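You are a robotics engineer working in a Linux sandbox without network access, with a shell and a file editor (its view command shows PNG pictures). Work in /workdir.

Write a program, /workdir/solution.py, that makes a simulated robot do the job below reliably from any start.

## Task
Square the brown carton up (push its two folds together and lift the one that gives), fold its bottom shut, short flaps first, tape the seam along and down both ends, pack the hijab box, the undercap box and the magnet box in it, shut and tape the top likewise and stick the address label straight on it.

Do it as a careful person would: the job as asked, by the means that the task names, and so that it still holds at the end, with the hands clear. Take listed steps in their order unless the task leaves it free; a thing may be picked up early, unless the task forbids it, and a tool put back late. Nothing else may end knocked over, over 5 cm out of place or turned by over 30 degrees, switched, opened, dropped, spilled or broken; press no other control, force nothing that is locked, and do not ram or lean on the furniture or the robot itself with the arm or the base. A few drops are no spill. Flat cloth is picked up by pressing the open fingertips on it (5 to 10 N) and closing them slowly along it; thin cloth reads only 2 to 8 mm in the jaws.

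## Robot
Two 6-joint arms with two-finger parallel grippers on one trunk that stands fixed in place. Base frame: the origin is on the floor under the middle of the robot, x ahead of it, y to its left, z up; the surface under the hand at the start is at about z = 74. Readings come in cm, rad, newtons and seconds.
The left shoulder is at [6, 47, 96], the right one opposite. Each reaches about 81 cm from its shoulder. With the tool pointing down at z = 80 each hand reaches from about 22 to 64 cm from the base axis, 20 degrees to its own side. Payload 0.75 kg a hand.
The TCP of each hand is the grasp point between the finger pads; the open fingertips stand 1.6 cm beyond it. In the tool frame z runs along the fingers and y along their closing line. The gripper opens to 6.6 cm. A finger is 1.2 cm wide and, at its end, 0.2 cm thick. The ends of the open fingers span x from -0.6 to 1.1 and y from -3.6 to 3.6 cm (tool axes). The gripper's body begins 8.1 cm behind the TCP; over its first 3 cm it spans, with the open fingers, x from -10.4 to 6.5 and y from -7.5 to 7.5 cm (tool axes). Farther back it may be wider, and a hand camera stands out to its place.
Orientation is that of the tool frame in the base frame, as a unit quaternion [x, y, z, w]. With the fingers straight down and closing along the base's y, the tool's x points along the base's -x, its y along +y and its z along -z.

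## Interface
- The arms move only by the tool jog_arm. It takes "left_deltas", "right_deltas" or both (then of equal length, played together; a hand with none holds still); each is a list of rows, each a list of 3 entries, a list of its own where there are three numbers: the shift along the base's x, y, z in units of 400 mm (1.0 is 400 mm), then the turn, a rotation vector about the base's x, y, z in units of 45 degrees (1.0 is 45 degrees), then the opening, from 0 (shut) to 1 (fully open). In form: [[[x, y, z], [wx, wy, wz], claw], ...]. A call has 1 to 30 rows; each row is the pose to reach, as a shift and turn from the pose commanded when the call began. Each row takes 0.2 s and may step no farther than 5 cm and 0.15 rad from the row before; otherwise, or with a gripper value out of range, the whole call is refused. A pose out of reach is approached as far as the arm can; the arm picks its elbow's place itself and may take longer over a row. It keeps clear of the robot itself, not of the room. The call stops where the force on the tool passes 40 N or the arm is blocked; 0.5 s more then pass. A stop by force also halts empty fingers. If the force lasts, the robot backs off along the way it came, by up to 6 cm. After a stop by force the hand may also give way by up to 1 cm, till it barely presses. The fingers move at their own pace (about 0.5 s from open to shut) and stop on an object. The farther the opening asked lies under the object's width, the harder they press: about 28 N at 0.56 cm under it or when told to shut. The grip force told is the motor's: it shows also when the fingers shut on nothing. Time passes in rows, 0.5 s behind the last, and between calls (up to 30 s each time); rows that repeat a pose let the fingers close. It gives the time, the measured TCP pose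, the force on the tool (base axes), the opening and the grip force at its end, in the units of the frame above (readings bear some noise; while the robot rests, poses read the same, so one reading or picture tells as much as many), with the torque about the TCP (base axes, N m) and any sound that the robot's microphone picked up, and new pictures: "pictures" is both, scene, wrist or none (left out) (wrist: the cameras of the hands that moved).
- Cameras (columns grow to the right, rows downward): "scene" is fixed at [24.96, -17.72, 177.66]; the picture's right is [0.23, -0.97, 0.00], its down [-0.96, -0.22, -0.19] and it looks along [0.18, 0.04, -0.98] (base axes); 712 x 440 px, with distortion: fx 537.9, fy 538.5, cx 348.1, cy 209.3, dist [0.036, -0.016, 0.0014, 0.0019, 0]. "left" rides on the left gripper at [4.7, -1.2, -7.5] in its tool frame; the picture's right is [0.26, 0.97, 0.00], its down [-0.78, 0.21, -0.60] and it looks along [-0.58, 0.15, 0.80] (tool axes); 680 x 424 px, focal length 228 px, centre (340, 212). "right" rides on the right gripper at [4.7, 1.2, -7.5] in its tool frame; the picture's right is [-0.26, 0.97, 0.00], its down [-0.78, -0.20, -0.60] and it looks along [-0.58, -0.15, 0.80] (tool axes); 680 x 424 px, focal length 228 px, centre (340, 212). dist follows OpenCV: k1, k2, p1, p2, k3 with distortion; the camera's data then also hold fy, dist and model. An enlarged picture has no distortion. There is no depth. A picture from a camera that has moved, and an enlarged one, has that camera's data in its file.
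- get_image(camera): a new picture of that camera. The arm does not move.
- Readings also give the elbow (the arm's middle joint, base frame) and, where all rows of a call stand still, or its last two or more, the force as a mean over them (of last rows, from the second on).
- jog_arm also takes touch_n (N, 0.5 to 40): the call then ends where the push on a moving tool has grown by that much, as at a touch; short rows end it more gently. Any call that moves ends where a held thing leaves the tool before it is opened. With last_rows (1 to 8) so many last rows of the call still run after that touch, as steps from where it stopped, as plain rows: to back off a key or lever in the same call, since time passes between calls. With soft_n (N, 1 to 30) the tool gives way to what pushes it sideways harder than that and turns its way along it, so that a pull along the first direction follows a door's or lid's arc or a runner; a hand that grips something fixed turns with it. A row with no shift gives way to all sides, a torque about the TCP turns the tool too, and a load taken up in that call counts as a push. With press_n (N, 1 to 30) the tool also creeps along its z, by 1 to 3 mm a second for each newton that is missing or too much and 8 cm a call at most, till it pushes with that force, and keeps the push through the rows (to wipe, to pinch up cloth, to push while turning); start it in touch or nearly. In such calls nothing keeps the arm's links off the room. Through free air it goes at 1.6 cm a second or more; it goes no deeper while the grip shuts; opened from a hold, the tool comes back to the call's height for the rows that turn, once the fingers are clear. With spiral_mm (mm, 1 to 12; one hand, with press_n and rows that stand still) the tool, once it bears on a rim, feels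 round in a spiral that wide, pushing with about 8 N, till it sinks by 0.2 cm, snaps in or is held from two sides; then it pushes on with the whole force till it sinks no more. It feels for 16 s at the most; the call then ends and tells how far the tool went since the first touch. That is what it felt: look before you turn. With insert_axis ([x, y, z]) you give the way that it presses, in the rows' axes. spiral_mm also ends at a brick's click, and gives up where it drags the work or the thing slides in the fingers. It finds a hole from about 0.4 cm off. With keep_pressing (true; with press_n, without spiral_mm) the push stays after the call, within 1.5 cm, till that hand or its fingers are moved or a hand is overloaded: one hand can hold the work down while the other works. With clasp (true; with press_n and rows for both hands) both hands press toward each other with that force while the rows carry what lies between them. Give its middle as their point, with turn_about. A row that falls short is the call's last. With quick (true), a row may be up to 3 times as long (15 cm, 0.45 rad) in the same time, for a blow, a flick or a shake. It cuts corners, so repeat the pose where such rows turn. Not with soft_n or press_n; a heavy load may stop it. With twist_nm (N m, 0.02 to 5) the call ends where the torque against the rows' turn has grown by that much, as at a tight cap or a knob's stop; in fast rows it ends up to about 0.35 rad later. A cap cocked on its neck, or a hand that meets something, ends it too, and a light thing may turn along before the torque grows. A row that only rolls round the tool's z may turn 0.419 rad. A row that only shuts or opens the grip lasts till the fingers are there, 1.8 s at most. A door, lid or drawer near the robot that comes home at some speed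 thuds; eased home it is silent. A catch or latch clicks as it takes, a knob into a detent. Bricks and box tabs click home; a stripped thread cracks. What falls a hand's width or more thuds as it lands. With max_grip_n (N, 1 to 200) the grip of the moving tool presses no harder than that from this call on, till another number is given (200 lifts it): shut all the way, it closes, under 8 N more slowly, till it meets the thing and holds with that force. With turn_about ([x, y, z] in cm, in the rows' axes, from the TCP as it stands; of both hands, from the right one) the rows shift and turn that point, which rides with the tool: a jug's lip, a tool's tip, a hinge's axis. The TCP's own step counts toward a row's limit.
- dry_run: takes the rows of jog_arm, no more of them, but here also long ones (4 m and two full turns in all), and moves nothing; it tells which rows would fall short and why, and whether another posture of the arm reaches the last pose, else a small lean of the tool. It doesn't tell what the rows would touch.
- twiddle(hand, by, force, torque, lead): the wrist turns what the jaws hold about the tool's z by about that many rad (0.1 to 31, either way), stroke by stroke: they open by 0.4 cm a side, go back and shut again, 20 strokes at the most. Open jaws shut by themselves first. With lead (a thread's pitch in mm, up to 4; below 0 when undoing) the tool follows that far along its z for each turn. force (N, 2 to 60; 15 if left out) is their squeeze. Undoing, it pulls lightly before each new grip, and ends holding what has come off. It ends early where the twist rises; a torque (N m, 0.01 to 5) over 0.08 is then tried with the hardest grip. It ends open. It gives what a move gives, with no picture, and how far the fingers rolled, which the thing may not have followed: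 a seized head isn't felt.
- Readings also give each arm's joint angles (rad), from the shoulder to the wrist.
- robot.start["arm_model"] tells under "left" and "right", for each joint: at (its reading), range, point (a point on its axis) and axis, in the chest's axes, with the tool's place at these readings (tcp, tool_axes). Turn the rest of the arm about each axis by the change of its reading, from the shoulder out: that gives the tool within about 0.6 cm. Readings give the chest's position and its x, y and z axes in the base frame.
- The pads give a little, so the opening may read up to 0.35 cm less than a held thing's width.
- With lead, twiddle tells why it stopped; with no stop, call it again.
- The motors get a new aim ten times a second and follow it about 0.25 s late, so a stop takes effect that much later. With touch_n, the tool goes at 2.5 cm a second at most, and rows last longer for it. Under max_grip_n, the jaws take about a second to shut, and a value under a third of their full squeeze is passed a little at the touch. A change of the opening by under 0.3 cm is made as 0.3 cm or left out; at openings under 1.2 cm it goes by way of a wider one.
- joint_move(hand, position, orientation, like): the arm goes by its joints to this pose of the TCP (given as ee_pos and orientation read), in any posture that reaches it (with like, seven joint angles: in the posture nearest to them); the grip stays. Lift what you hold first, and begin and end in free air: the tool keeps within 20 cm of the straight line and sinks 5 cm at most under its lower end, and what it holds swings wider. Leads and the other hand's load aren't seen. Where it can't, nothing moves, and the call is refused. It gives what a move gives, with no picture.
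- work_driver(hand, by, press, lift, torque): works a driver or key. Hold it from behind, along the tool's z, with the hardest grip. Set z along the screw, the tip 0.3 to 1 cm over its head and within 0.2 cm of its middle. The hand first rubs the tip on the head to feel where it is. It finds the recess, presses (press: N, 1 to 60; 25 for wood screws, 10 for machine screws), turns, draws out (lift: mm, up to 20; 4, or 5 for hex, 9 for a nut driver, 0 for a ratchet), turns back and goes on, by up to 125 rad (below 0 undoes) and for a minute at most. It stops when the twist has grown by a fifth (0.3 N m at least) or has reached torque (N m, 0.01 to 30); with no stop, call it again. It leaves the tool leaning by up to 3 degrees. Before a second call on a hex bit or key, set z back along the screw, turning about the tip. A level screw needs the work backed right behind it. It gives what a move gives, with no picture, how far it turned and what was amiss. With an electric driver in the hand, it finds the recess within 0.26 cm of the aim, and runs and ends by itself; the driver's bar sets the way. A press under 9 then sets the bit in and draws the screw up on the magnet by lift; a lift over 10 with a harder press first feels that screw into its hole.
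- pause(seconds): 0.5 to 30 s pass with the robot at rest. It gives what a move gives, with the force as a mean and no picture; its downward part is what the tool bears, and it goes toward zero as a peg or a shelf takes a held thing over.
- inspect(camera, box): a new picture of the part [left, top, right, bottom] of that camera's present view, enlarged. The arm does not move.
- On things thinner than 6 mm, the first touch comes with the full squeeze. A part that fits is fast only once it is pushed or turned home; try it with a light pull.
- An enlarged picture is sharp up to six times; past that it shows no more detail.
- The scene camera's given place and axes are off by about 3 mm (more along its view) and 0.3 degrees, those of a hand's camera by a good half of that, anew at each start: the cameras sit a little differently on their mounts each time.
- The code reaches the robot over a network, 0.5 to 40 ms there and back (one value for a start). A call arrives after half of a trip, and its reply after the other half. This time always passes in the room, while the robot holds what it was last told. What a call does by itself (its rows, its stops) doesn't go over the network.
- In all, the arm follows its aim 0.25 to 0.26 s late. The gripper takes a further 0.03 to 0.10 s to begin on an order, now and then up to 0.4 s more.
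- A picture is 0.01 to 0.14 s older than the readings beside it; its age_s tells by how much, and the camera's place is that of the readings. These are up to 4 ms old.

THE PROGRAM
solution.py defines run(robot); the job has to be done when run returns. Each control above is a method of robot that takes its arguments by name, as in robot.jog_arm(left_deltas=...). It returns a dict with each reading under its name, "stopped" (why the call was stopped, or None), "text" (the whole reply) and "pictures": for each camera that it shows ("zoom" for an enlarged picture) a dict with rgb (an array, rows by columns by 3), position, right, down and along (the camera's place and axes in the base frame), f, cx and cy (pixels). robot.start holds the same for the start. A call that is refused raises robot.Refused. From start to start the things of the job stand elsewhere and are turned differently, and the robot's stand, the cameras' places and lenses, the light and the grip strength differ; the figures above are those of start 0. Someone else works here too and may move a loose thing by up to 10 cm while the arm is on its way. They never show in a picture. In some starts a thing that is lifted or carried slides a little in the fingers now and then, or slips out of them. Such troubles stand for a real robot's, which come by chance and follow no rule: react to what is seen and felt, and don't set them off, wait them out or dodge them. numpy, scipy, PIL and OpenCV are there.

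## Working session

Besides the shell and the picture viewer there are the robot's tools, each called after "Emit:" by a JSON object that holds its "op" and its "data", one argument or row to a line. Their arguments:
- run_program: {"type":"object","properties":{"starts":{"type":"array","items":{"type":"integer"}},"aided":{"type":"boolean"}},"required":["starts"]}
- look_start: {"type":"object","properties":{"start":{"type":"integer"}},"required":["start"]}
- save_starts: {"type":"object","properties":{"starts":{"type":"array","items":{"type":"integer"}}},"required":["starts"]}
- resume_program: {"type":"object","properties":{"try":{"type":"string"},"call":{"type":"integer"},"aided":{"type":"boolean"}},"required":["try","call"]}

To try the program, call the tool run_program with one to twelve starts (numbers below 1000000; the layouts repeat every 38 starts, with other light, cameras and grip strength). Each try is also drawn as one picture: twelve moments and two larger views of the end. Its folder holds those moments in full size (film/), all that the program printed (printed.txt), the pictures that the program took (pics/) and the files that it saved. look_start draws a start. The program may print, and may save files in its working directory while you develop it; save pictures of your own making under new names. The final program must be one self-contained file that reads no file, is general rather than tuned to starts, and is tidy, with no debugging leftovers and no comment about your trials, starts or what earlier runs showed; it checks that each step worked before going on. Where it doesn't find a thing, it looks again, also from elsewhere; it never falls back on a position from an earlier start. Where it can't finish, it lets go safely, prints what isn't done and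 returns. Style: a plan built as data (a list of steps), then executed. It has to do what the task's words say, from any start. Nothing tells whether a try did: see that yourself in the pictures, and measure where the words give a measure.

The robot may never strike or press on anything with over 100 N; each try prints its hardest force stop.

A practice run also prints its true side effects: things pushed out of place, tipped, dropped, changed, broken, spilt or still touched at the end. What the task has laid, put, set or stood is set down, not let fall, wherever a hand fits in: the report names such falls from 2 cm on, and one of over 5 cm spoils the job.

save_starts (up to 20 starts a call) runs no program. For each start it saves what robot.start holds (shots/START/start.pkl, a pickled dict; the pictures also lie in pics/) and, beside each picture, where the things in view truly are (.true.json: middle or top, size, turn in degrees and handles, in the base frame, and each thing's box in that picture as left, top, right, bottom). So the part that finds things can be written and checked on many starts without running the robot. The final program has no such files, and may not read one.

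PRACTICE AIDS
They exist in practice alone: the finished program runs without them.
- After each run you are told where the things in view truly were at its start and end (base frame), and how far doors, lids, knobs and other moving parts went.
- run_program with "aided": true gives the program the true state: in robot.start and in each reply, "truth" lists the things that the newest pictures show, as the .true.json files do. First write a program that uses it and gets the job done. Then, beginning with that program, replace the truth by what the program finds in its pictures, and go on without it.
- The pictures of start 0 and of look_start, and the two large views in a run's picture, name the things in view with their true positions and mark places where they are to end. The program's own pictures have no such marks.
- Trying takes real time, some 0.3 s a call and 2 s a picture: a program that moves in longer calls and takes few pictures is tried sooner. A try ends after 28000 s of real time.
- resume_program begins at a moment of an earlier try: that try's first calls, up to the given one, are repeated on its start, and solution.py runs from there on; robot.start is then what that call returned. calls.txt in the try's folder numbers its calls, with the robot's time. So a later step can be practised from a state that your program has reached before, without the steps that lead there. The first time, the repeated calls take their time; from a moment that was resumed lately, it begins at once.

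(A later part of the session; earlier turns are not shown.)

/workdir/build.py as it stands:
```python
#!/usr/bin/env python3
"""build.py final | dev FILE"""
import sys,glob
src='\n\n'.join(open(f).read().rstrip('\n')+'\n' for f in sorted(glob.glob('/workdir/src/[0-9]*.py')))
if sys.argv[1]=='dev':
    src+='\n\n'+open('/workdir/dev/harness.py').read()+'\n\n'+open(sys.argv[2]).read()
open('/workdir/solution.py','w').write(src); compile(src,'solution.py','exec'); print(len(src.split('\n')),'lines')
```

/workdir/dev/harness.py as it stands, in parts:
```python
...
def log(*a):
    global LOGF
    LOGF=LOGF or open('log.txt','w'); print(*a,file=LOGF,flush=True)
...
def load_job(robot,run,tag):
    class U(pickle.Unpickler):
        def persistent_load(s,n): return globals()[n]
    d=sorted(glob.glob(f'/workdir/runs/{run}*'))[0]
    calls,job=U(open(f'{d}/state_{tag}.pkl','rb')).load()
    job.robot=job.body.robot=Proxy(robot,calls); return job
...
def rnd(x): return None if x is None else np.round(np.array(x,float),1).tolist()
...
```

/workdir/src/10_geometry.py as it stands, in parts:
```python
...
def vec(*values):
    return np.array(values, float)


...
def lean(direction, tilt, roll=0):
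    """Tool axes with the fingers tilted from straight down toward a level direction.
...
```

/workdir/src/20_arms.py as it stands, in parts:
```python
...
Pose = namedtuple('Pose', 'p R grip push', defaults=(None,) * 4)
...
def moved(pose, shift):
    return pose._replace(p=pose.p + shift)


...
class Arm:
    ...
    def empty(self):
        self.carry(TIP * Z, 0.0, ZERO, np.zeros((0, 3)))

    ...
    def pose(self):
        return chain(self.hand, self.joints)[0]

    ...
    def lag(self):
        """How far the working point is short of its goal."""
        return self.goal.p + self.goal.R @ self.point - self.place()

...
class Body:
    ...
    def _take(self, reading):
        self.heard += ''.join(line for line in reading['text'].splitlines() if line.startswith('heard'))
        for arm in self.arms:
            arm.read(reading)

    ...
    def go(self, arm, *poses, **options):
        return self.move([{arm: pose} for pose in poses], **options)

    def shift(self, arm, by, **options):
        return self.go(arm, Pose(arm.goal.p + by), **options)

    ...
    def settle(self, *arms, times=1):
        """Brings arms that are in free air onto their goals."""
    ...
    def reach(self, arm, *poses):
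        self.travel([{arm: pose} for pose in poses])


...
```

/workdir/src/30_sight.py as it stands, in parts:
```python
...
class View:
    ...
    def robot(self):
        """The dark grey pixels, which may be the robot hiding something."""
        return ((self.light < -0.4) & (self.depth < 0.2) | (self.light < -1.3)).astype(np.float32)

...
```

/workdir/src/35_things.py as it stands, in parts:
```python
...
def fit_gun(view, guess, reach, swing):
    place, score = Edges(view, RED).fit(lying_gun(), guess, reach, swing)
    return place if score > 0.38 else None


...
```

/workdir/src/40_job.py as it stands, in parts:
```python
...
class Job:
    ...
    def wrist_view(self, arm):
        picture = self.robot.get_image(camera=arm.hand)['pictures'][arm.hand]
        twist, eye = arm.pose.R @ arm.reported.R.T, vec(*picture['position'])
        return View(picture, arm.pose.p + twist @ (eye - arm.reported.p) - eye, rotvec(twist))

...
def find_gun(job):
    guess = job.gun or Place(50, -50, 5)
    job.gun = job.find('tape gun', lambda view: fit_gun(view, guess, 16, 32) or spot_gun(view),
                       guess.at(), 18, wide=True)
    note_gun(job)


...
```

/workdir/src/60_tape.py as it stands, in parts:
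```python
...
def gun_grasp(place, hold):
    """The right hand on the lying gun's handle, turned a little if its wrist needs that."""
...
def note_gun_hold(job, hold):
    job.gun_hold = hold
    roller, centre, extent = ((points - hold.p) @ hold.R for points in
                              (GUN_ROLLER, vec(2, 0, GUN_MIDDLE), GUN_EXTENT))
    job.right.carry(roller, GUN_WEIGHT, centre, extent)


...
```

```bash
cd /workdir; cat src/40_job.py src/90_plan.py; cat dev/r6.py; cat dev/full.py
```

```text
# --------------------------------------------------------------------------------------------
# Looking around
# --------------------------------------------------------------------------------------------

WORK_AREA = grid((30, 62), (-58, 32), TABLE + 3, 4).reshape(-1, 3)


def shadow(hand, pose, eye, points):
    """The share of the points that an arm at this pose hides from the eye."""
    _, _, joints = chain(hand, postures(hand, pose)[0])
    parts = [(a + (b - a) * share, 5.5) for a, b in ((joints[1], joints[2]), (joints[2], joints[3]))
             for share in (0.25, 0.5, 0.75, 1)]
    parts += [(pose.p - back * pose.R[:, 2], radius) for back, radius in ((2, 5), (10, 10))]
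    rays = (points - eye) / np.linalg.norm(points - eye, axis=1, keepdims=True)
    return np.any([np.linalg.norm(np.cross(rays, centre - eye), axis=1) < radius
                   for centre, radius in parts], axis=0).mean()


def rest_pose(hand, eye, points):
    """A high pose near the shoulder from which the arm hides the least of the points."""
    def pose(swing):
        way = heading(MIRROR[hand] * swing)
        return tip_at(SHOULDER[hand] + 25 * way + 9 * Z, lean(way, 0))

    return pose(min((25, 10, -10, -35, -60, -85, 55, 85), key=lambda swing:
                    shadow(hand, pose(swing), eye, points) + abs(swing - 25) / 5000))


def camera_pose(hand, eye, target, top):
    """The pose that puts a hand's camera at eye, looking at target, its fingers toward top."""
    side = MIRROR[hand]
    right, along = unit((-0.26 * side, 0.97, 0)), unit((-0.58, -0.15 * side, 0.8))
    sight = unit(target - eye)
    across = unit(np.cross(top, sight))
    R = (np.column_stack([across, np.cross(sight, across), sight])
         @ np.array([right, np.cross(along, right), along]))
    R = matrix(rotvec(R))
    return Pose(eye - R @ (4.7, 1.2 * side, -7.5), R)


def fingertip_offset(view, pose):
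    """How far the tip of the shut fingers is seen from where the readings put it, or None."""
    tip, (x, _, z) = pose.p + TIP * pose.R[:, 2], pose.R.T
    sight = unit(tip - view.eye)
    ahead = unit(z - (z @ sight) * sight)
    aside = np.cross(sight, ahead)
    patch = grid((-4.5, 3), (-3.5, 3.5), 0, 0.05)
    grey = np.maximum(view.robot(), view.likeness(GREY))
    grey = view.sample(grey, tip + patch[..., :1] * ahead + patch[..., 1:2] * aside) > 0.5
    labels, _ = ndimage.label(ndimage.binary_opening(grey, np.ones((5, 5))))
    finger = patch[np.isin(labels, labels[0][labels[0] > 0])]
    if not len(finger) or finger[:, 0].max() > 2.5:
        return None
    end = finger[:, 0].max()
    last = finger[finger[:, 0] > end - 1.0]
    if np.ptp(last[:, 1]) > 2.6:
        return None
    return (end + 0.3 - 0.6 * abs(x @ ahead)) * ahead + last[:, 1].mean() * aside


class Job:
    """The robot, and what it knows about the things on the table."""

    def __init__(self, robot):
        self.robot, self.room = robot, Room()
        self.body = Body(robot, self.room)
        self.left, self.right = self.body.arms
        self.camera_error = (ZERO, ZERO)
        self.scene = View(robot.start['pictures']['scene'])
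        self.carton = self.gun = self.label = self.rim = self.flaps = None
        self.squaring = self.standing = self.flipping = self.held = self.gun_hold = self.gun_home = None
        self.boxes = {}

    def look(self):
        self.scene = View(self.robot.get_image(camera='scene')['pictures']['scene'], *self.camera_error)
        return self.scene

    def zoom(self, point, radius):
        """An enlarged scene picture round a point."""
        size = self.scene.size
        half = np.minimum(radius * self.scene.scale(point) * size / size[1], size / 2)
        middle = np.clip(self.scene.project(point), half, size - half)
        box = np.r_[middle - half, middle + half].round().astype(int).tolist()
        picture = self.robot.inspect(camera='scene', box=box)['pictures']['zoom']
        return View(picture, *self.camera_error, self.scene.balance)

    def wrist_view(self, arm):
        picture = self.robot.get_image(camera=arm.hand)['pictures'][arm.hand]
        twist, eye = arm.pose.R @ arm.reported.R.T, vec(*picture['position'])
        return View(picture, arm.pose.p + twist @ (eye - arm.reported.p) - eye, rotvec(twist))

    def seen_hold(self, arm, hold, faces, colour, reach, swing):
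        """The TCP's pose in the axes of a held thing that may have slid between the fingers, or None."""
        upended = turn(X, 90)
        view = self.wrist_view(arm).seen_from(arm.pose.p, arm.pose.R @ hold.R.T @ upended)
        slid, score = Edges(view, colour).fit([(face - hold.p) @ upended for face in faces],
                                              Place(0, 0, 0), reach, swing)
        back = upended @ slid.axes.T @ upended.T
        return Pose(hold.p + upended @ slid.local(TABLE * Z), back @ hold.R) if score > 0.25 else None

    def stand_clear(self, points=WORK_AREA, arms=None):
        """Takes the arms out of the scene camera's sight of the points."""
        rests = {arm: rest_pose(arm.hand, self.scene.eye, points) for arm in arms or self.body.arms}
        rests = {arm: pose for arm, pose in rests.items() if norm(pose.p - arm.goal.p) > 0.5}
        if rests:
            self.body.travel([rests])

    def views(self, point, radius, wide=False):
        """Ever new views of a part of the table: from the scene camera, then from a hand."""
        self.stand_clear(point + grid((-radius, radius), (-radius, radius), 0, 3).reshape(-1, 3))
        if not wide:
            yield self.zoom(point, 1.2 * radius)
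        yield self.look()
        arm = self.left if point[1] > -3 else self.right
        for swing in (0, 50, -50):
            way = heading(bearing(point - SHOULDER[arm.hand]) + swing)
            poses = [camera_pose(arm.hand, point - back * way + 27 * Z, point + 6 * way, Z)
                     for back in (6, 12, 18, 24)]
            poses = [pose._replace(grip=1) for pose in poses
                     if best_posture(arm.hand, [pose])[1] > 0
                     and self.room.clearance(outer_points(pose._replace(grip=1))) > 3]
            if poses and not len(arm.extent):
                self.body.reach(arm, poses[0])
                self.body.go(arm, Pose())
                yield self.wrist_view(arm)

    def find(self, name, finder, point, radius, wide=False):
        for view in self.views(point, radius, wide):
            found = finder(view)
            if found:
                return found
        raise Trouble(f'the {name} is not to be seen')


class Calibration:
    """A Kalman filter for the offsets of the arms' joints and the error of the scene camera."""

    JOINTS = {'left': slice(0, 6), 'right': slice(6, 12)}
    SHIFT, TWIST = slice(12, 15), slice(15, 18)

    def __init__(self):
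        self.state = np.zeros(18)
        joints = np.radians([2, 1.5, 2, 4.5, 3, 2])
        self.spread = np.diag(np.r_[joints, joints, [0.35] * 3, [0.005] * 3] ** 2)
        # With the fingers straight down, the readings place the tool well.
        for hand, out in itertools.product(self.JOINTS, (25, 50)):
            q = postures(hand, Pose(SHOULDER[hand] + vec(out, 0, -18), lean(X, 0)))[0]
            rows = np.zeros((3, 18))
            rows[:, self.JOINTS[hand]] = jacobian(hand, q)[:3]
            self.update(rows / 0.35, np.zeros(3))

    def rows(self, hand, q, eye):
        """How the fingertip's place in the picture depends on the state, in units of its noise."""
        pose = chain(hand, q)[0]
        sight = pose.p + TIP * pose.R[:, 2] - eye
        rows = np.zeros((3, 18))
        rows[:, self.JOINTS[hand]] = jacobian(hand, q, TIP * Z)[:3]
        rows[:, self.SHIFT], rows[:, self.TWIST] = -np.eye(3), np.cross(sight, np.eye(3)).T
        return (np.eye(3) - np.outer(unit(sight), unit(sight))) @ rows / 0.15

    def surprise(self, rows):
        return rows @ self.spread @ rows.T + np.eye(len(rows))

    def update(self, rows, error):
        """Takes in a measurement, unless it is too far from what was expected."""
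        weight = np.linalg.inv(self.surprise(rows))
        if error @ weight @ error > 25:
            return False
        gain = self.spread @ rows.T @ weight
        self.state, self.spread = self.state + gain @ error, self.spread - gain @ rows @ self.spread
        return True


def showing_poses(job, arm):
    """Poses that show the shut fingers to the scene camera against plain wood."""
    scene, wood, options = job.scene, job.scene.likeness(WOOD), []
    around = grid((-3, 3), (-3, 3), 0, 0.4).reshape(-1, 3)
    for x, y, up, swing, tilt in itertools.product((34, 41, 48), range(-35, 26, 6), (15, 25),
                                                   (-55, -25, 0, 25, 55), (45, 68)):
        tip = vec(x, y, TABLE + up)
        pose = tip_at(tip, lean(heading(bearing(tip - SHOULDER[arm.hand]) + swing), tilt), 0)
        q = postures(arm.hand, pose)[0]
        if (slack(arm.hand, pose) > 5 and abs(unit(tip - scene.eye) @ pose.R[:, 2]) < 0.5
                and q[WRIST_BEND] > 0.3 and best_posture(arm.hand, [pose])[1] > 0.1
                and outer_points(pose)[:, 0].max() < 56
                and scene.sample(wood, tip + around).min() > 0.5):
            options.append((pose, q))
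    return options


def calibrate(job):
    """Shows the fingertips to the scene camera to learn how far the readings are off."""
    calibration = Calibration()
    for arm in job.body.arms:
        job.stand_clear()
        options, sightings = showing_poses(job, arm), 0
        for _ in range(min(9, len(options))):
            gains = [np.linalg.det(calibration.surprise(calibration.rows(arm.hand, q, job.scene.eye)))
                     for _, q in options]
            pose, _ = options.pop(int(np.argmax(gains)))
            job.body.reach(arm, pose)
            job.body.go(arm, Pose())
            view = job.zoom(pose.p, 8)
            offset = fingertip_offset(view, arm.pose)
            if offset is not None:
                sightings += calibration.update(calibration.rows(arm.hand, arm.joints, view.eye),
                                                offset / 0.15)
            for each in job.body.arms:
                each.offsets = calibration.state[calibration.JOINTS[each.hand]]
            job.camera_error = calibration.state[calibration.SHIFT], calibration.state[calibration.TWIST]
            if sightings == 5:
                break
        if sightings < 2:
            raise Trouble(f'the scene camera does not show the {arm.hand} fingertips')


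def find_flat_carton(job):
    guess = job.carton or Place(43, -16, -100)
    job.carton = job.find('flat carton', lambda view: fit_flat_carton(view, guess, 18, 50),
                          vec(43, -20, TABLE), 22, wide=True)
    job.room.blocks['carton'] = Block(job.carton.shifted(WIDTH / 2), LENGTH + WIDTH, 2 * TUBE, 1.3)


def note_box(job, box, place):
    job.boxes[box] = place
    job.room.blocks[box.name] = Block(place, *box.size)


def find_box(job, box):
    if box in job.boxes:
        point, radius = job.boxes[box].at(), 16
    else:
        point, radius = vec(45, 15, TABLE), 22
    note_box(job, box, job.find(box.name, lambda view: spot_box(view, box), point, radius, wide=True))


def find_boxes(job):
    for box in job.boxes:
        find_box(job, box)


def find_gun(job):
    guess = job.gun or Place(50, -50, 5)
    job.gun = job.find('tape gun', lambda view: fit_gun(view, guess, 16, 32) or spot_gun(view),
                       guess.at(), 18, wide=True)
    note_gun(job)


def note_gun(job):
    job.room.blocks['gun'] = Block(job.gun.shifted(6.5, -0.5), 19, 12.5, 5.8)
    job.room.blocks['gun handle'] = Block(job.gun.shifted(-8.8, -1.8), 13.5, 3.2, 4.2)


def find_label(job):
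    point = job.label.at() if job.label else vec(60, 18, TABLE)
    job.label = job.find('address label', spot_label, point + FEEDER_HEIGHT * Z, 16, wide=True)
    job.room.blocks['feeder'] = Block(job.label.shifted(2.6), 12, 12, FEEDER_HEIGHT)
    job.room.blocks['label'] = Block(job.label, *LABEL_SIZE, FEEDER_HEIGHT)


def chart_table(job):
    """Finds the table's near edge, and what else stands on it."""
    job.stand_clear()
    view, room = job.look(), job.room
    room.blocks = {name: block for name, block in room.blocks.items() if name not in Room.UNSEEN}
    cells = room.cells()
    wood = view.sample(view.likeness(WOOD), cells) > 0.5
    lanes = wood[:, (cells[0, :, 1] > -50) & (cells[0, :, 1] < 25)]
    step = ndimage.correlate1d(lanes.mean(axis=1), [-1, -1, -1, 1, 1, 1])[:50]
    room.edge = float(cells[np.argmax(step), 0, 0])
    known = np.any([hidden(block.place.local(cells), block.place.local(view.eye),
                           cuboid((block.length + 2.5, block.width + 2.5, block.height + 0.5)))
                    for block in room.blocks.values()], axis=0)
    seen = (view.sample(view.robot(), cells, outside=1.0) < 0.3) & (cells[..., 0] > room.edge + 1)
    bare = view.sample(view.likeness(BARE_TABLE), cells) > 0.5
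    clutter = ndimage.binary_closing(~bare, iterations=2) & seen & ~known
    clutter = ndimage.binary_opening(ndimage.binary_fill_holes(clutter), np.ones((3, 3)))
    clutter &= (cells[..., 1] > job.gun.y - 4) | (cells[..., 0] > job.gun.x + 20)
    free = ndimage.binary_closing(bare | known, iterations=1) & (cells[..., 0] > room.edge) & ~clutter
    sheets = ndimage.binary_closing(view.sample(view.likeness(WHITE), cells) > 0.5, iterations=3)
    room.chart(clutter, ndimage.binary_opening(sheets & clutter, iterations=6), free)


def survey(job):
    job.stand_clear()
    job.look()
    calibrate(job)
    find_flat_carton(job)
    find_gun(job)
    find_label(job)
    for box in BOXES:
        find_box(job, box)
    chart_table(job)
    job.squaring = squaring_place(job)
# --------------------------------------------------------------------------------------------
# The plan
# --------------------------------------------------------------------------------------------

Step = namedtuple('Step', 'what action tries', defaults=(4,))

PLAN = [
    Step('find the things', survey, 2),
    Step('move the boxes out of the way', make_room, 6),
    Step('square the carton up', square_up),
    Step('stand the carton bottom up', stand_bottom_up),
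    Step('fold the short bottom flaps', fold_short_flaps),
    Step('fold the long bottom flaps', fold_long_flaps),
    Step('tape the bottom', tape_seam),
    Step('see that the tape gun is back', tidy_gun_away, 2),
    Step('see that the boxes are out of the way', keep_room),
    Step('turn the carton over', turn_over),
    Step('spread the long top flaps', spread_long_flaps),
    *(Step(f'pack the {box.name}', partial(pack, box=box)) for box in BOXES),
    Step('fold the short top flaps', fold_short_flaps),
    Step('fold the long top flaps', fold_long_flaps),
    Step('tape the top', tape_seam),
    Step('see that the tape gun is back', tidy_gun_away, 2),
    Step('stick the label on', label_carton),
    Step('see that the label is straight', check_label, 2),
]


def back_off(job):
    """Takes the low hands off whatever they touch: back along the fingers, and then up."""
    low = {arm: arm.pose._replace(push=ZERO) for arm in job.body.arms if arm.place()[2] < TABLE + 27}
    if low:
        for up, speed in ((1.5, 1.5), (13.5, 2.5)):
            job.body.move([{arm: within_reach(arm.hand, moved(pose, up * Z - 3 * pose.R[:, 2]), 6)
                            for arm, pose in low.items()}], speed=speed, may_stop=True)


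def put_things_down(job):
    """Puts the tape gun or a box that a hand still holds back where it was taken from."""
    if job.gun_hold and holds_gun(job):
        put_gun_back(job)
    job.right.empty()
    job.gun_hold = None
    if job.held not in (None, 'label'):
        if holds_box(job, job.held[0]):
            set_box_down(job, *job.held)
        else:
            let_go(job)
    if job.held is None:
        job.left.empty()


def attempt(job, action):
    """Runs an action. Gives what went wrong, or None."""
    try:
        action(job)
    except (Trouble, job.robot.Refused) as trouble:
        return str(trouble)
    return None


def carry_out(job, step):
    for _ in range(step.tries):
        trouble = attempt(job, step.action)
        if trouble is None:
            return True
        print(f'Trying to {step.what}: {trouble}.')
        for remedy in (back_off, put_things_down):
            attempt(job, remedy)
    return False


def run(robot):
    job, undone = Job(robot), list(PLAN)
    while undone and carry_out(job, undone[0]):
        undone.pop(0)
    attempt(job, Job.stand_clear)
    print('Not done: ' + '; '.join(step.what for step in undone) + '.' if undone else 'All done.')
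def run(robot):
    job=load_job(robot,'131_start3','s6'); body,arm=job.body,job.right
    def truth():
        job.wrist_view(arm); return next(t for t in job.robot.newest if t['name']=='red tape gun')
    find_gun(job); first=True
    for along,up,tilt in ((-3.4,2.0,7),(-3.4,2.0,0),(-3.4,2.0,15),(-3.4,3.3,7),(-3.4,3.3,0),(-3.4,3.9,7),(-3.0,3.3,7),(-4.0,2.0,0),(-3.0,2.6,7),(-3.0,2.0,7),(-3.4,2.6,-12),(-2.6,2.6,0),(-2.2,2.6,0)):
        hold=Pose(vec(along,-1.8,up),lean(X,tilt,180)); grasp=gun_grasp(job.gun,hold)
        if first: body.reach(arm,moved(grasp,14*Z)._replace(grip=0.9),grasp); first=False
        body.go(arm,moved(grasp,7*Z)._replace(grip=0.9)); body.settle(arm)
        job.gun=fit_gun(job.wrist_view(arm),job.gun,3,8) or job.gun; grasp=gun_grasp(job.gun,hold)
        body.go(arm,moved(grasp,4*Z)); body.go(arm,grasp,speed=1,may_stop=True); lag=grasp.p-arm.pose.p
        if lag[2]<-0.7: log(along,up,tilt,'blocked',rnd(lag)); body.shift(arm,6*Z); continue
        body.settle(arm)
        r=job.robot.jog_arm(right_deltas=[[[0,0,0],[0,0,0],0]]*7,max_grip_n=200); arm.goal=arm.goal._replace(grip=0); arm.told=arm.told._replace(grip=0); body._take(r)
        note_gun_hold(job,hold); body.shift(arm,4*Z,speed=1,hold=3,may_stop=True)
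        t=truth(); p=arm.pose; c,h=(hold.R@((vec(*q)-p.p)@p.R)+hold.p for q in (t['centre'],t['handles'][0])); d=c-h
        log(along,up,tilt,'lag',rnd(lag),'open',arm.opening,r['right_gripper_force'],'droop',round(math.degrees(math.atan2(d[2],d[0]))),rnd(c),rnd(h))
        arm.point=arm.centre; body.go(arm,grasp,speed=0.7,may_stop=True); arm.empty(); body.go(arm,Pose(grip=0.9),hold=3); body.go(arm,moved(arm.goal,-7*arm.goal.R[:,2]))
def run(robot):
    job=Job(Proxy(robot)); trace_roller(job,False); go_on(job)
```

```bash
cd /workdir; cat src/35_things.py; ls dev; cat dev/harness.py 2>/dev/null | head -120
```

```text
# --------------------------------------------------------------------------------------------
# The things of the job
# --------------------------------------------------------------------------------------------

Box = namedtuple('Box', 'name size colour')
HIJAB = Box('hijab box', (13.5, 5.5, 3.8), PINK)
UNDERCAP = Box('undercap box', (10.0, 5.0, 3.4), GREEN)
MAGNET = Box('magnet box', (6.5, 4.5, 2.6), BLUE)
BOXES = (HIJAB, UNDERCAP, MAGNET)

LABEL_SIZE = (11.4, 7.6)
FEEDER_HEIGHT = 7.5

# The carton's place is the middle of the wall that it lies on, or else of its footprint.
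LENGTH, WIDTH, HEIGHT, FLAP = 22.0, 15.0, 10.1, 7.6
END, SIDE = 11.3, 7.7
TUBE = HEIGHT / 2 + FLAP
BANDS = ((-TUBE, -HEIGHT / 2), (-HEIGHT / 2, HEIGHT / 2), (HEIGHT / 2, TUBE))

# The height of the long flaps' hinges as the carton stands on its open top flaps or on its bottom.
BOTTOM_UP, UPRIGHT = 17.65, 10.45

# How far each upper flap is folded in from upright, and how far the walls are out of square.
Flaps = namedtuple('Flaps', 'near right far left shear', defaults=(0,))
OPEN, SHORT_FOLDED = Flaps(0, 0, 0, 0), Flaps(0, 85, 0, 85)
AJAR, SHUT = Flaps(50, 85, 50, 85), Flaps(90, 90, 90, 90)

# The tape gun lies on its side, its length along u.
GUN_MIDDLE = 2.9
GUN_ROLL = vec(3.9, 0.7, 0)
GUN_ROLLER = vec(14.2, -5.0, GUN_MIDDLE)


def flat_carton():
    folds = (-LENGTH / 2, WIDTH - LENGTH / 2, LENGTH / 2 + WIDTH)
    return [slab(along, across, 0.9 + 0.2 * (along[0] > 0))
            for along in zip(folds, folds[1:]) for across in BANDS]


def lying_carton(angle):
    """The carton on a long wall, with its short walls raised by that angle."""
    sin, cos = sin_cos(angle)
    side = (WIDTH + 0.2) * vec(cos, 0, sin)
    left, right = vec(0.1 - END, 0, 0.2), vec(END - 0.1, 0, 0.2)
    folds = (left, right, right + side, left + side, left)
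    return [plate(a + low * Y, b + low * Y, (high - low) * Y)
            for a, b in zip(folds, folds[1:]) for low, high in BANDS]


def standing_carton(rim, flaps):
    sin, cos = sin_cos(flaps.shear)
    hinges = slab((-END, END), (-SIDE, SIDE), rim) @ np.array([X, vec(sin, cos, 0), Z])
    faces = sides(hinges, HEIGHT)
    if rim == BOTTOM_UP:
        faces += sides(hinges - HEIGHT * Z, FLAP)
    if flaps == SHUT:
        return faces + [hinges]
    for a, b, angle, drop in zip(hinges, np.roll(hinges, -1, axis=0), flaps, (0, 0.35, 0, 0.35)):
        (sin, cos), slot = sin_cos(angle), 0.5 * unit(b - a)
        if not drop or min(flaps.near, flaps.far) < 80:
            reach = FLAP * (sin * np.cross(Z, unit(b - a)) + cos * Z)
            faces.append(plate(a + slot - drop * Z, b - slot - drop * Z, reach))
    return faces


def lying_gun():
    """The outline of the gun's red parts, the handle and the hub."""
    handle = slab((-15.3, -2.3), (-2.9, -0.7), GUN_MIDDLE + 0.9)
    return [handle, ring(GUN_ROLL + (GUN_MIDDLE + 2.6) * Z, 3.6)]


def label_face(up):
    length, width = LABEL_SIZE
    return [slab((-length / 2, length / 2), (-width / 2, width / 2), up)]


def blobs(view, colour, up, area, region=((20, 78), (-72, 55))):
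    """The places of the largest patches of a colour at a height, of about that area or less."""
    points = grid(*region, TABLE + up)
    mask = ndimage.binary_closing(view.sample(view.likeness(colour), points) > 0.5, iterations=2)
    labels, count = ndimage.label(ndimage.binary_opening(mask, iterations=2))
    patches = [points[labels == index + 1][:, :2] for index in range(count)]
    patches = [p for p in patches if 0.25 * area < len(p) / 4 < 3.2 * area]
    return [Place(*p.mean(axis=0), bearing(np.linalg.eigh(np.cov(p.T))[1][:, 1]))
            for p in sorted(patches, key=len, reverse=True)[:4]]


def box_top(box, foot=0.0):
    length, width, height = box.size
    return grid((0.4 - length / 2, length / 2 - 0.4), (0.4 - width / 2, width / 2 - 0.4),
                foot + height, 0.3)


def fit_box(view, box, guess, reach, swing, foot=0.0):
    """The place of a box near a guess and how sure that is, or None if it is not there."""
    place, score = Edges(view, box.colour).fit(cuboid(box.size, foot), guess, reach, swing)
    like, seen = view.share(box.colour, place.world(box_top(box, foot)))
    return (place, score * like) if like > 0.7 and seen > 0.25 and score > 0.25 else None


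def spot_box(view, box):
    length, width, height = box.size
    fits = [fit_box(view, box, guess, 3, 90)
            for guess in blobs(view, box.colour, height, length * width, ((22, 70), (-45, 48)))]
    fits = [fit for fit in fits if fit]
    return max(fits, key=lambda fit: fit[1])[0] if fits else None


def fit_flat_carton(view, guess, reach, swing):
    place, score = Edges(view).fit(flat_carton(), guess, reach, swing)
    return place if score > 0.38 else None


def fit_lying_carton(view, guess, reach, angles):
    """The place of the lying carton and the angle of its short walls, or None."""
    edges, angle, place = Edges(view), angles[len(angles) // 2], guess
    for _ in range(3):
        place, _ = edges.fit(lying_carton(angle), place, reach, 3 * reach)
        options = [(place.shifted(share * WIDTH * (sin_cos(angle)[1] - sin_cos(other)[1])), other)
                   for other in angles for share in (0, 0.5, 1)]
        place, angle = max(options, key=lambda option: edges.evidence(lying_carton(option[1]), option[0]))
        reach = 1
    return (place, angle) if edges.evidence(lying_carton(angle), place) > 18 else None


def fit_standing_carton(view, rim, guess, expected, reach):
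    """The place of the standing carton and the angles of its flaps, or None."""
    edges = Edges(view)

    def merit(flaps, place):
        surprise = sum(min(abs(a - b) / 10, 4) for a, b in zip(flaps[:4], expected))
        return edges.evidence(standing_carton(rim, flaps), place) - surprise

    def fit(flaps, place, reach):
        place, _ = edges.fit(standing_carton(rim, flaps), place, reach, 2.5 * reach)
        return merit(flaps, place), place, flaps

    loose = rim == BOTTOM_UP and expected.left < 45
    _, place, flaps = max(fit(expected._replace(shear=shear), guess, reach)
                          for shear in ((-24, -16, -8, 0, 8, 16, 24) if loose else (0,)))
    for name in () if expected == SHUT else ('near', 'far', 'right', 'left'):
        options = [flaps] + [flaps._replace(**{name: angle}) for angle in range(-90, 91, 6)]
        flaps = max(options, key=lambda option: merit(option, place))
    evidence, place, flaps = fit(flaps, place, 1)
    return (place, flaps) if evidence > 26 else None


def fit_gun(view, guess, reach, swing):
    place, score = Edges(view, RED).fit(lying_gun(), guess, reach, swing)
    return place if score > 0.38 else None


def spot_gun(view):
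    """The gun wherever it lies on the robot's right, and whichever way it is turned."""
    edges = Edges(view, RED)
    fits = [edges.fit(lying_gun(), patch, 11, 180)
            for patch in blobs(view, RED, 2 * GUN_MIDDLE, 40, ((22, 72), (-78, 5)))]
    place, score = max(fits, key=lambda fit: fit[1], default=(None, 0))
    return place._replace(yaw=wrap(place.yaw)) if score > 0.5 else None


def spot_label(view):
    """The label on its dark feeder. u points from the label's free end into the feeder."""
    fits = []
    for guess in blobs(view, WHITE, FEEDER_HEIGHT, np.prod(LABEL_SIZE), ((42, 80), (-5, 45))):
        place, score = Edges(view, WHITE).fit(label_face(FEEDER_HEIGHT), guess, 3, 90)
        for end in place.both_ways():
            rim = np.vstack([grid((-2, 8), across, FEEDER_HEIGHT).reshape(-1, 3)
                             for across in ((-5.6, -4.6), (4.6, 5.6))])
            dark = (view.sample(view.likeness(GREY), end.world(rim)) > 0.5).mean()
            if score > 0.5 and dark > 0.6 and abs(end.yaw) < 90:
                fits.append((score * dark, end))
    return max(fits)[1] if fits else None
__pycache__
crop.py
ed.py
fr.py
fr2.py
full.py
guns.json
harness.py
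kin.py
layouts.py
lib0.py
lib1.py
load.py
mont.py
r1.py
r2.py
r3.py
r4.py
r5.py
r6.py
st.py
t1.py
t10.py
t11.py
t12.py
t13.py
t14.py
t15.py
t16.py
t17.py
t18.py
t19.py
t2.py
t20.py
t21.py
t22.py
t23.py
t24.py
t25.py
t26.py
t27.py
t28.py
t29.py
t3.py
t30.py
t31.py
t32.py
t4.py
t40.py
t41.py
t42.py
t43.py
t44.py
t45.py
t5.py
t50.py
t51.py
t52.py
t53.py
t54.py
t55.py
t56.py
t57.py
t58.py
t6.py
t60.py
t61.py
t62.py
t63.py
t64.py
t65.py
t7.py
t8.py
views.py
vis0.py
x_flap.py
x_gun.py
x_open.py
x_pack.py
x_tape.py
x_work.py
import pickle,time,json,sys,traceback,os,glob
np.set_printoptions(precision=2, suppress=True, linewidth=160)
LOGF=None
def log(*a):
    global LOGF
    LOGF=LOGF or open('log.txt','w'); print(*a,file=LOGF,flush=True)
class Proxy:
    def __init__(s,robot,calls=0): s._r=robot; s.start=robot.start; s.Refused=robot.Refused; s.calls=calls; s.truth={}; s.time=robot.start.get('time',0); s._note(robot.start)
    def _note(s,r):
        if r.get('truth'):
            s.newest=r['truth']
            for t in r['truth']: s.truth[t['name']]=dict(t,call=s.calls)
        s.time=r.get('time',s.time)
    def __getattr__(s,name):
        f=getattr(s._r,name)
        def call(**k):
            s.calls+=1; r=f(**k); s._note(r)
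            x=' | '.join(l for l in r['text'].split('\n') if l and not l.startswith(('time','left_','right_','chest','left joints allow','right joints allow','stop')))
            if name in('jog_arm','joint_move','pause') and (r.get('stopped') or x): log(f'   !! call {s.calls}',r.get('stopped') or '',x[:200])
            return r
        return call
def pack_state(o):
    return o
def save_job(job,tag):
    r=job.robot; job.robot=job.body.robot=None; wm=job.body.__dict__.pop('move',None)
    mod=sys.modules.get(Job.__module__)
    try:
        import io
        class P(pickle.Pickler):
            def persistent_id(s,o):
                if isinstance(o,type) and globals().get(o.__name__) is o and o.__module__==Job.__module__: return o.__name__
                if callable(o) and getattr(o,'__name__',None) and globals().get(o.__name__) is o and getattr(o,'__module__',None)==Job.__module__: return o.__name__
        with open(f'state_{tag}.pkl','wb') as f: P(f).dump((r.calls,job))
    finally:
        job.robot=job.body.robot=r
        if wm: job.body.move=wm
    log(f'== saved {tag} call {r.calls} t={r.time:.0f}')
def load_job(robot,run,tag):
    class U(pickle.Unpickler):
        def persistent_load(s,n): return globals()[n]
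    d=sorted(glob.glob(f'/workdir/runs/{run}*'))[0]
    calls,job=U(open(f'{d}/state_{tag}.pkl','rb')).load()
    job.robot=job.body.robot=Proxy(robot,calls); return job
def tr(job,name):
    return job.robot.truth.get(name)

def truth_carton(job):
    o={t['name'][13:] or 'front wall':t for t in job.robot.newest if t['name'].startswith('brown') and 'centre' in t}
    ang={''.join(w[0] for w in k.split()):round(t['now']) for k,t in o.items() if 'now' in t}
    P=None; f=o.get('front wall')
    if f and f['centre'][2]<75: P=Place(*f['centre'][:2],f['yaw'])
    elif f and job.carton:
        yaw=job.carton.yaw+wrap(f['yaw']-job.carton.yaw,180); c=vec(*f['centre']); n=heading(yaw+90)
        P=Place(*(c+n*7.55*np.sign((job.carton.at()-c)@n))[:2],yaw)
    return P,ang,f and (f['centre'][2],f['tilt'])
def spy(name,show):
    f=globals()[name]
    def g(*a,**k):
        t=time.time(); r=f(*a,**k); log('  ',name,show(r,*a),f'{time.time()-t:.1f}s'); return r
    g.__name__=name; globals()[name]=g
JOB=[None]
def rnd(x): return None if x is None else np.round(np.array(x,float),1).tolist()
def keep(kind,view,**k):
    job=JOB[0]; os.makedirs('views',exist_ok=True)
    pickle.dump(dict(kind=kind,rgb=view.rgb,eye=view.eye,axes=view.axes,focal=view.focal,centre=view.centre,lens=view.lens,balance=view.balance,truth=job.robot.newest,**k),open(f'views/{job.robot.calls:04d}_{kind}.pkl','wb'))
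def spies(job):
    JOB[0]=job
    def tc(): P,a,z=truth_carton(job); return f'TRUE {rnd(P)} {a} {z}'
    def flat(r,view,*a): return f'{rnd(r)} TRUE {rnd(truth_carton(job)[0])}'
    def lying(r,view,guess,reach,angles): keep('lying',view,guess=tuple(guess),reach=reach,angles=list(angles),true=rnd(truth_carton(job)[0])); return f'{r and (rnd(r[0]),r[1])} {tc()}'
    def standing(r,view,rim,guess,flaps,reach): keep('standing',view,rim=rim,guess=tuple(guess),flaps=tuple(flaps),reach=reach,true=rnd(truth_carton(job)[0])); return f'{r and (rnd(r[0]),tuple(r[1]))} {tc()}'
    spy('fit_flat_carton',flat); spy('fit_lying_carton',lying); spy('fit_standing_carton',standing)
def steps(job,*fs):
    for f in fs:
        name=getattr(f,'__name__',None) or f.func.__name__
        log('>>',name,f'call {job.robot.calls} t={job.robot.time:.0f}')
        try: f(job)
        except Exception as e:
            log(traceback.format_exc()[-700:]); print('FAILED',name,repr(e)); save_job(job,'fail'); return False
        save_job(job,f'{job.robot.calls}')
    return True
def watch(job,fn):
    m=job.body.move
    def move(*a,**k):
        r=m(*a,**k); fn(); return r
    job.body.move=move
def wrist_zoom(job,arm,point,px=60):
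    v=job.wrist_view(arm); c=v.project(point); b=np.r_[c-(px*1.6,px),c+(px*1.6,px)]; b=np.clip(b,0,np.r_[v.size,v.size])
    job.robot.inspect(camera=arm.hand,box=b.round().astype(int).tolist())
class Done(Exception): pass

def walls(job):
    return {''.join(w[0] for w in (t['name'][13:] or 'f w').split()):(rnd(t['centre']),round(t.get('yaw',0)),round(t.get('tilt',0)),round(t.get('now',0))) for t in job.robot.newest if t['name'].startswith('brown') and 'centre' in t and ('wall' in t['name'] or t['name']=='brown carton')}
def chop(job,fn,n=3):
    m=job.body.move
    def move(w,**k):
        r=True
        for i in range(0,len(w),n):
            r=m(w[i:i+n],**k); fn()
            if not r: break
        return r
    job.body.move=move
def nosweep(job):
    s=job.body._sweep
    def sweep_(*a):
        m=job.body.__dict__.pop('move',None); s(*a)
        if m: job.body.move=m
    job.body._sweep=sweep_
def roller_true(job,place,top):
    t=next((t for t in job.robot.newest if t['name']=='red tape gun'),None)
    if not t or not t.get('handles'): return None
    c=vec(*t['centre']); d=unit(c-vec(*t['handles'][0])); n=place.n; w=unit(-n+d*(d@n)); a=turn(w,-10.9)@d; l=np.cross(w,a)
    return rnd(place.local(c+14.2*a-5*l)-top*Z),round(math.degrees(math.asin(a@place.u))),round(math.degrees(math.asin(a@n)))
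def trace_roller(job,pics=True):
    g=Roller.go
    def go(s,tilt,point,push=ZERO):
        r=g(s,tilt,point,push); t=''
        if pics:
            job.robot.get_image(camera='scene'); P,ang,_=truth_carton(job); P=P or s.place
            t=f"TRUE {roller_true(job,P,s.top)}"
```

```bash
cd /workdir; ls runs | tail -12; ls runs/133*/ runs/133*/pics | head -60; cat runs/133*/log.txt
```

```text
128_start1
129_start1
130_start3
130_start5
130_start6
130_start7
131_start3
131_start5
131_start6
131_start7
132_start3
133_start3
runs/133_start3/:
calls.txt
film
film.png
log.txt
pics
printed.txt
solution.py

runs/133_start3/pics:
240_zoom.json
240_zoom.png
242_scene.json
242_scene.png
246_right.json
246_right.png
252_right.json
252_right.png
258_right.json
258_right.png
265_right.json
265_right.png
271_right.json
271_right.png
277_right.json
277_right.png
284_right.json
284_right.png
290_right.json
290_right.png
296_right.json
296_right.png
303_right.json
303_right.png
309_right.json
309_right.png
315_right.json
315_right.png
321_right.json
321_right.png
328_right.json
328_right.png
334_right.json
334_right.png
340_right.json
340_right.png
346_right.json
346_right.png
353_right.json
353_right.png
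359_right.json
359_right.png
365_right.json
365_right.png
371_right.json
371_right.png
377_right.json
377_right.png
384_right.json
384_right.png
-3.4 2.0 7 lag [0.1, 0.1, -0.3] open 2.18 29.8 droop -6 [0.6, -0.0, 2.2] [-8.6, -2.2, 3.3]
-3.4 2.0 0 lag [-0.2, 0.2, -0.4] open 2.18 30.2 droop -7 [0.4, 0.0, 2.3] [-8.8, -2.2, 3.3]
-3.4 2.0 15 lag [0.1, -0.1, -0.3] open 2.18 29.9 droop -4 [0.6, 0.1, 2.4] [-8.6, -2.1, 3.0]
-3.4 3.3 7 lag [-0.2, -0.0, -0.2] open 2.17 30.0 droop 0 [0.0, 0.0, 3.1] [-9.3, -2.1, 3.1]
-3.4 3.3 0 lag [-0.1, 0.2, -0.1] open 2.18 30.0 droop -12 [0.2, 0.1, 2.3] [-8.8, -2.2, 4.3]
-3.4 3.9 7 lag [-0.0, -0.3, -0.3] open 2.17 29.6 droop -4 [0.2, 0.0, 2.9] [-9.0, -2.2, 3.6]
-3.0 3.3 7 lag [-0.2, 0.4, -0.2] open 2.18 30.0 droop -1 [-0.0, -0.0, 3.0] [-9.3, -2.1, 3.2]
-4.0 2.0 0 lag [-0.1, 0.1, -0.2] open 2.18 30.2 droop -9 [0.4, 0.0, 2.0] [-8.8, -2.1, 3.4]
-3.0 2.6 7 lag [0.1, 0.2, -0.5] open 2.2 29.8 droop -7 [0.4, -0.0, 2.7] [-8.8, -2.1, 3.9]
-3.0 2.0 7 lag [-0.1, -0.0, -0.3] open 2.18 30.1 droop -1 [0.1, 0.0, 2.6] [-9.1, -2.2, 2.7]
-3.4 2.6 -12 lag [-0.2, 0.2, -0.4] open 2.18 30.0 droop -12 [0.9, 0.3, 2.2] [-8.0, -2.0, 4.1]
-2.6 2.6 0 lag [-0.0, 0.0, -0.5] open 2.18 29.7 droop -9 [0.9, 0.1, 2.7] [-8.2, -2.1, 4.1]
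   !! call 354 stopped in row 4 (right hand): the force on the tool passed its limit at 40 N (the readings are from after the stop); the commanded pose is now the measured one 
-2.2 2.6 0 blocked [-1.0, 0.1, -3.7]
```

View /workdir/runs/133_start3/pics/240_zoom.png

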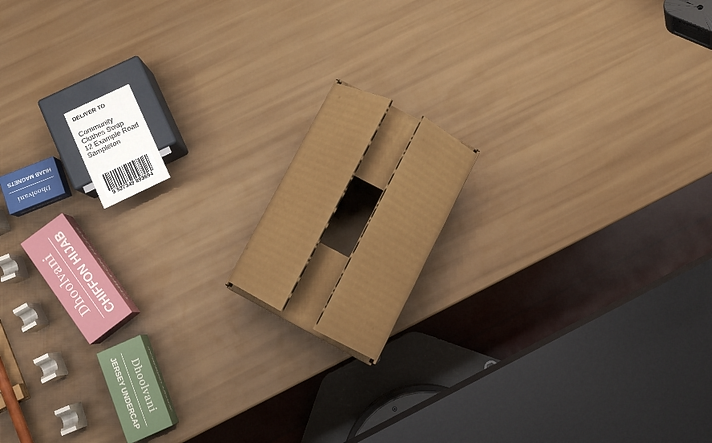

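View /workdir/runs/133_start3/pics/246_right.png

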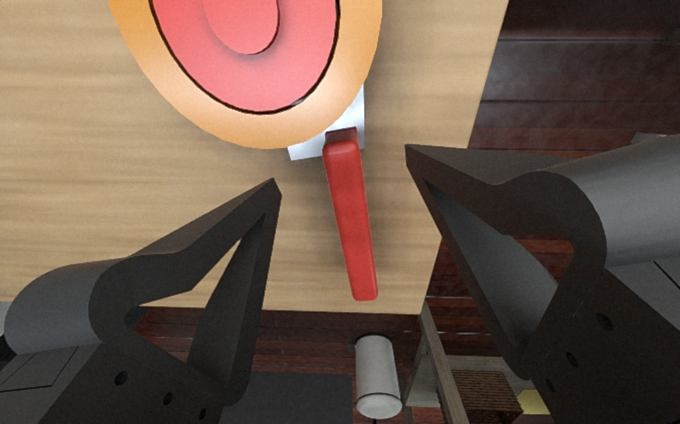

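View /workdir/runs/133_start3/pics/252_right.png

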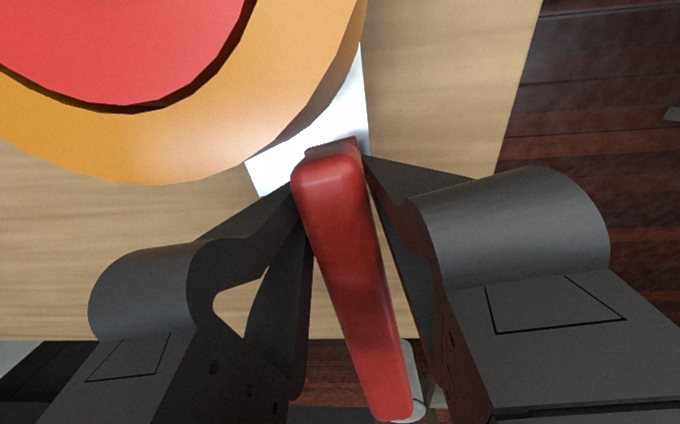

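```bash
cd /workdir; cat > dev/r6.py <<'E'
def run(robot):
    job=load_job(robot,'131_start7','s6'); body,arm=job.body,job.right
    def truth():
        job.wrist_view(arm); return next(t for t in job.robot.newest if t['name']=='red tape gun')
    find_gun(job); first=True
    for along,up,tilt in ((-2.6,1.9,3),(-2.2,1.9,3),(-2.6,1.9,-1),(-2.6,1.9,7),(-3.0,1.9,3),(-2.6,2.3,3),(-2.6,1.6,3),(-2.2,2.6,3),(-2.6,1.9,3),(-2.6,1.9,-1)):
        hold=Pose(vec(along,-1.8,up),lean(X,tilt,180)); grasp=gun_grasp(job.gun,hold)
        if first: body.reach(arm,moved(grasp,14*Z)._replace(grip=0.9),grasp); first=False
        body.go(arm,moved(grasp,7*Z-1.4*job.gun.u)._replace(grip=0.9)); body.settle(arm)
        job.gun=fit_gun(job.wrist_view(arm),job.gun,3,8) or job.gun; grasp=gun_grasp(job.gun,hold)
        t0=truth()
        back=moved(grasp,-1.4*job.gun.u)
        body.go(arm,moved(back,4*Z)); body.go(arm,back,speed=1,may_stop=True); lag=back.p-arm.pose.p
        if lag[2]<-0.7: log(along,up,tilt,'blocked',rnd(lag)); body.shift(arm,6*Z); continue
        body.settle(arm)
        body.go(arm,Pose(grip=0.47),hold=1); body.go(arm,grasp,speed=0.5,hold=1); lag2=grasp.p-arm.pose.p
        t1=truth()
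        r=job.robot.jog_arm(right_deltas=[[[0,0,0],[0,0,0],0]]*7,max_grip_n=200); arm.goal=arm.goal._replace(grip=0); arm.told=arm.told._replace(grip=0); body._take(r)
        note_gun_hold(job,hold); body.shift(arm,6*Z,speed=1,hold=8,may_stop=True)
        t=truth(); p=arm.pose; c,h=(hold.R@((vec(*q)-p.p)@p.R)+hold.p for q in (t['centre'],t['handles'][0])); d=c-h
        log(along,up,tilt,'lag',rnd(lag),rnd(lag2),'pushed',rnd(vec(*t1['centre'])-t0['centre']),'open',arm.opening,r['right_gripper_force'],'droop',round(math.degrees(math.atan2(d[2],d[0]))),rnd(c),rnd(h))
        arm.point=arm.centre; body.go(arm,moved(grasp,-0.5*job.gun.u),speed=0.7,may_stop=True); arm.empty(); body.go(arm,Pose(grip=0.5),hold=3); body.go(arm,moved(arm.goal,-1.0*job.gun.u+0.3*Z)); body.go(arm,moved(arm.goal,-7*arm.goal.R[:,2]))
E
python build.py dev dev/r6.py
```

```text
2879 lines
```

Emit:
{"op": "resume_program", "data": {
  "try": "131_start7",
  "call": 211,
  "aided": true
}}

```text
start 7: the program ran to its end; ended at 591 s after 174 calls; force stops 0; side effects: none; picture: runs/134_start7/film.png
truly, at the start (base frame, cm): brown carton middle [36.4, -12.8, 74.2], turned -75.0 degrees; hijab box middle [46.8, 6.5, 75.9], turned 2.0 degrees; brown carton inside top [32.1, -13.9, 81.8], turned -75.0 degrees; undercap box middle [31.0, 15.3, 75.7], turned -136.0 degrees; magnet box middle [43.4, 21.4, 75.3], turned -15.0 degrees; address label middle [58.7, 20.7, 81.5], turned -55.0 degrees; brown carton back wall middle [40.2, -27.3, 75.1], turned to 178.0 degrees (shut 90.0, open 0.0); brown carton left wall middle [35.5, -9.4, 74.8], turned to 2.0 degrees (shut 90.0, open 0.0); brown carton front bottom flap middle [27.8, -15.0, 74.2], turned to 0.0 degrees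 (shut 90.0, open 0.0); brown carton front top flap middle [45.0, -10.5, 74.2], turned to 0.0 degrees (shut 90.0, open 0.0); brown carton back bottom flap middle [31.6, -29.5, 75.1], turned to 0.0 degrees (shut 90.0, open 0.0); brown carton left bottom flap middle [27.3, -11.5, 74.8], turned to 0.0 degrees (shut 90.0, open 0.0); brown carton back top flap middle [48.8, -25.0, 75.1], turned to 0.0 degrees (shut 90.0, open 0.0); brown carton left top flap middle [43.7, -7.2, 74.8], turned to 0.0 degrees (shut 90.0, open 0.0); rung bracket middle [32.5, 35.5, 76.1], turned -94.0 degrees; rung bracket middle [38.3, 35.5, 76.1], turned -90.0 degrees
truly, at the end (base frame, cm): brown carton middle [31.0, -10.0, 86.6], turned -53.0 degrees; hijab box middle [42.5, 29.0, 75.9], turned 15.0 degrees; brown carton inside top [37.1, -5.4, 91.1], turned -53.0 degrees; undercap box middle [30.6, 23.0, 75.7], turned -105.0 degrees; magnet box middle [46.8, 22.0, 75.3], turned -16.0 degrees; address label middle [58.7, 20.7, 81.5], turned -55.0 degrees; red tape gun middle [57.5, -48.8, 76.9], turned 8.0 degrees; rung bracket middle [32.5, 35.5, 76.1], turned -94.0 degrees; rung bracket middle [38.3, 35.5, 76.1], turned -90.0 degrees; rung bracket middle [44.1, 35.5, 76.1], turned -86.0 degrees; rung middle [46.5, 40.7, 75.9], turned 0.0 degrees; rung middle [46.5, 45.5, 75.9], turned 0.0 degrees; brown carton right wall middle [43.9, -14.4, 86.6], turned to 89.1 degrees (shut 90.0, open 0.0); rung bracket middle [49.9, 35.5, 76.1], turned -94.0 degrees; brown carton right top flap middle [43.9, -14.4, 78.2], turned to 0.0 degrees (shut 90.0, open 0.0); rung rest middle [46.5, 45.5, 75.0], turned -90.0 degrees
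truly, parts that move: brown carton back wall turns from 90 (shut) to 0 (open) degrees: 178 at the start, 45 to 178 on the way, 90.9 at the end; brown carton left wall turns from 90 (shut) to 0 (open) degrees: 2 at the start, 2 to 135 on the way, 89.1 at the end; brown carton front bottom flap turns from 90 (shut) to 0 (open) degrees: 0 at the start, -1.5 to 90.3 on the way, 53.1 at the end; brown carton front top flap turns from 90 (shut) to 0 (open) degrees: 0 at the start, -1 to 1.2 on the way, 0.4 at the end; brown carton back bottom flap turns from 90 (shut) to 0 (open) degrees: 0 at the start, -1.4 to 90.3 on the way, 53 at the end; brown carton left bottom flap turns from 90 (shut) to 0 (open) degrees: 0 at the start, 0 to 152 on the way, 87.8 at the end; brown carton back top flap turns from 90 (shut) to 0 (open) degrees: 0 at the start, 0 to 3.8 on the way, 2.1 at the end; brown carton left top flap turns from 90 (shut) to 0 (open) degrees: 0 at the start, 0 to 0 on the way, -0 at the end
```

```bash
cd /workdir; cat runs/134_start7/log.txt; ls runs/134_start7/pics | head -80 | tr '\n' ' '
```

```text
-2.6 1.9 3 lag [0.0, 0.2, -0.2] [0.1, 0.1, -0.0] pushed [1.3, -0.1, 0.0] open 2.19 19.7 droop -17 [2.5, 0.2, 1.5] [-6.3, -1.9, 4.3]
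-2.2 1.9 3 lag [-0.1, -0.1, -0.3] [0.0, 0.1, -0.1] pushed [1.2, -0.1, 0.0] open 2.19 19.1 droop -8 [2.1, 0.2, 2.2] [-7.1, -1.9, 3.5]
-2.6 1.9 -1 lag [-0.0, -0.0, -0.1] [0.2, 0.2, -0.1] pushed [1.2, 0.0, 0.0] open 2.19 19.7 droop -17 [2.4, 0.2, 1.4] [-6.4, -1.8, 4.2]
-2.6 1.9 7 lag [0.1, 0.0, -0.1] [0.1, 0.0, -0.1] pushed [1.0, -0.2, 0.0] open 2.19 20.1 droop -18 [2.2, 0.3, 1.5] [-6.5, -1.8, 4.4]
-3.0 1.9 3 lag [-0.1, 0.1, -0.4] [0.3, 0.1, 0.2] pushed [1.1, 0.0, 0.0] open 1.96 19.9 droop -18 [2.7, 0.3, 1.8] [-6.0, -1.9, 4.7]
-2.6 2.3 3 lag [0.0, -0.1, -0.4] [0.1, 0.2, 0.0] pushed [0.3, 0.0, 0.0] open 2.19 19.8 droop -19 [1.5, 0.2, 1.8] [-7.3, -1.9, 4.9]
-2.6 1.6 3 lag [-0.1, -0.1, -0.4] [-0.1, 0.2, -0.3] pushed [1.5, 0.0, 0.0] open 2.19 20.3 droop -15 [2.5, 0.2, 1.4] [-6.6, -1.9, 3.8]
-2.2 2.6 3 lag [-0.2, -0.1, -0.6] [0.2, 0.2, -0.0] pushed [0.5, 0.1, 0.0] open 2.19 20.5 droop -19 [1.7, 0.1, 1.8] [-7.1, -1.9, 4.9]
-2.6 1.9 3 lag [0.1, -0.1, -0.2] [0.1, 0.1, -0.1] pushed [1.1, 0.0, 0.0] open 2.19 19.8 droop -17 [2.4, 0.2, 1.5] [-6.5, -1.9, 4.3]
-2.6 1.9 -1 lag [0.3, -0.0, -0.4] [-0.3, 0.1, -0.1] pushed [1.4, 0.1, 0.0] open 2.19 20.2 droop -18 [2.2, 0.2, 1.5] [-6.7, -1.9, 4.3]
249_zoom.json 249_zoom.png 251_scene.json 251_scene.png 256_right.json 256_right.png 257_right.json 257_right.png 263_right.json 263_right.png 266_right.json 266_right.png 274_right.json 274_right.png 275_right.json 275_right.png 281_right.json 281_right.png 284_right.json 284_right.png 292_right.json 292_right.png 293_right.json 293_right.png 299_right.json 299_right.png 302_right.json 302_right.png 309_right.json 309_right.png 310_right.json 310_right.png 317_right.json 317_right.png 320_right.json 320_right.png 327_right.json 327_right.png 328_right.json 328_right.png 334_right.json 334_right.png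 337_right.json 337_right.png 345_right.json 345_right.png 346_right.json 346_right.png 352_right.json 352_right.png 355_right.json 355_right.png 362_right.json 362_right.png 363_right.json 363_right.png 370_right.json 370_right.png 373_right.json 373_right.png 380_right.json 380_right.png 381_right.json 381_right.png 387_right.json 387_right.png 391_right.json 391_right.png 398_right.json 398_right.png 399_right.json 399_right.png 405_right.json 405_right.png 408_right.json 408_right.png 415_right.json 415_right.png 416_right.json 416_right.png 
```

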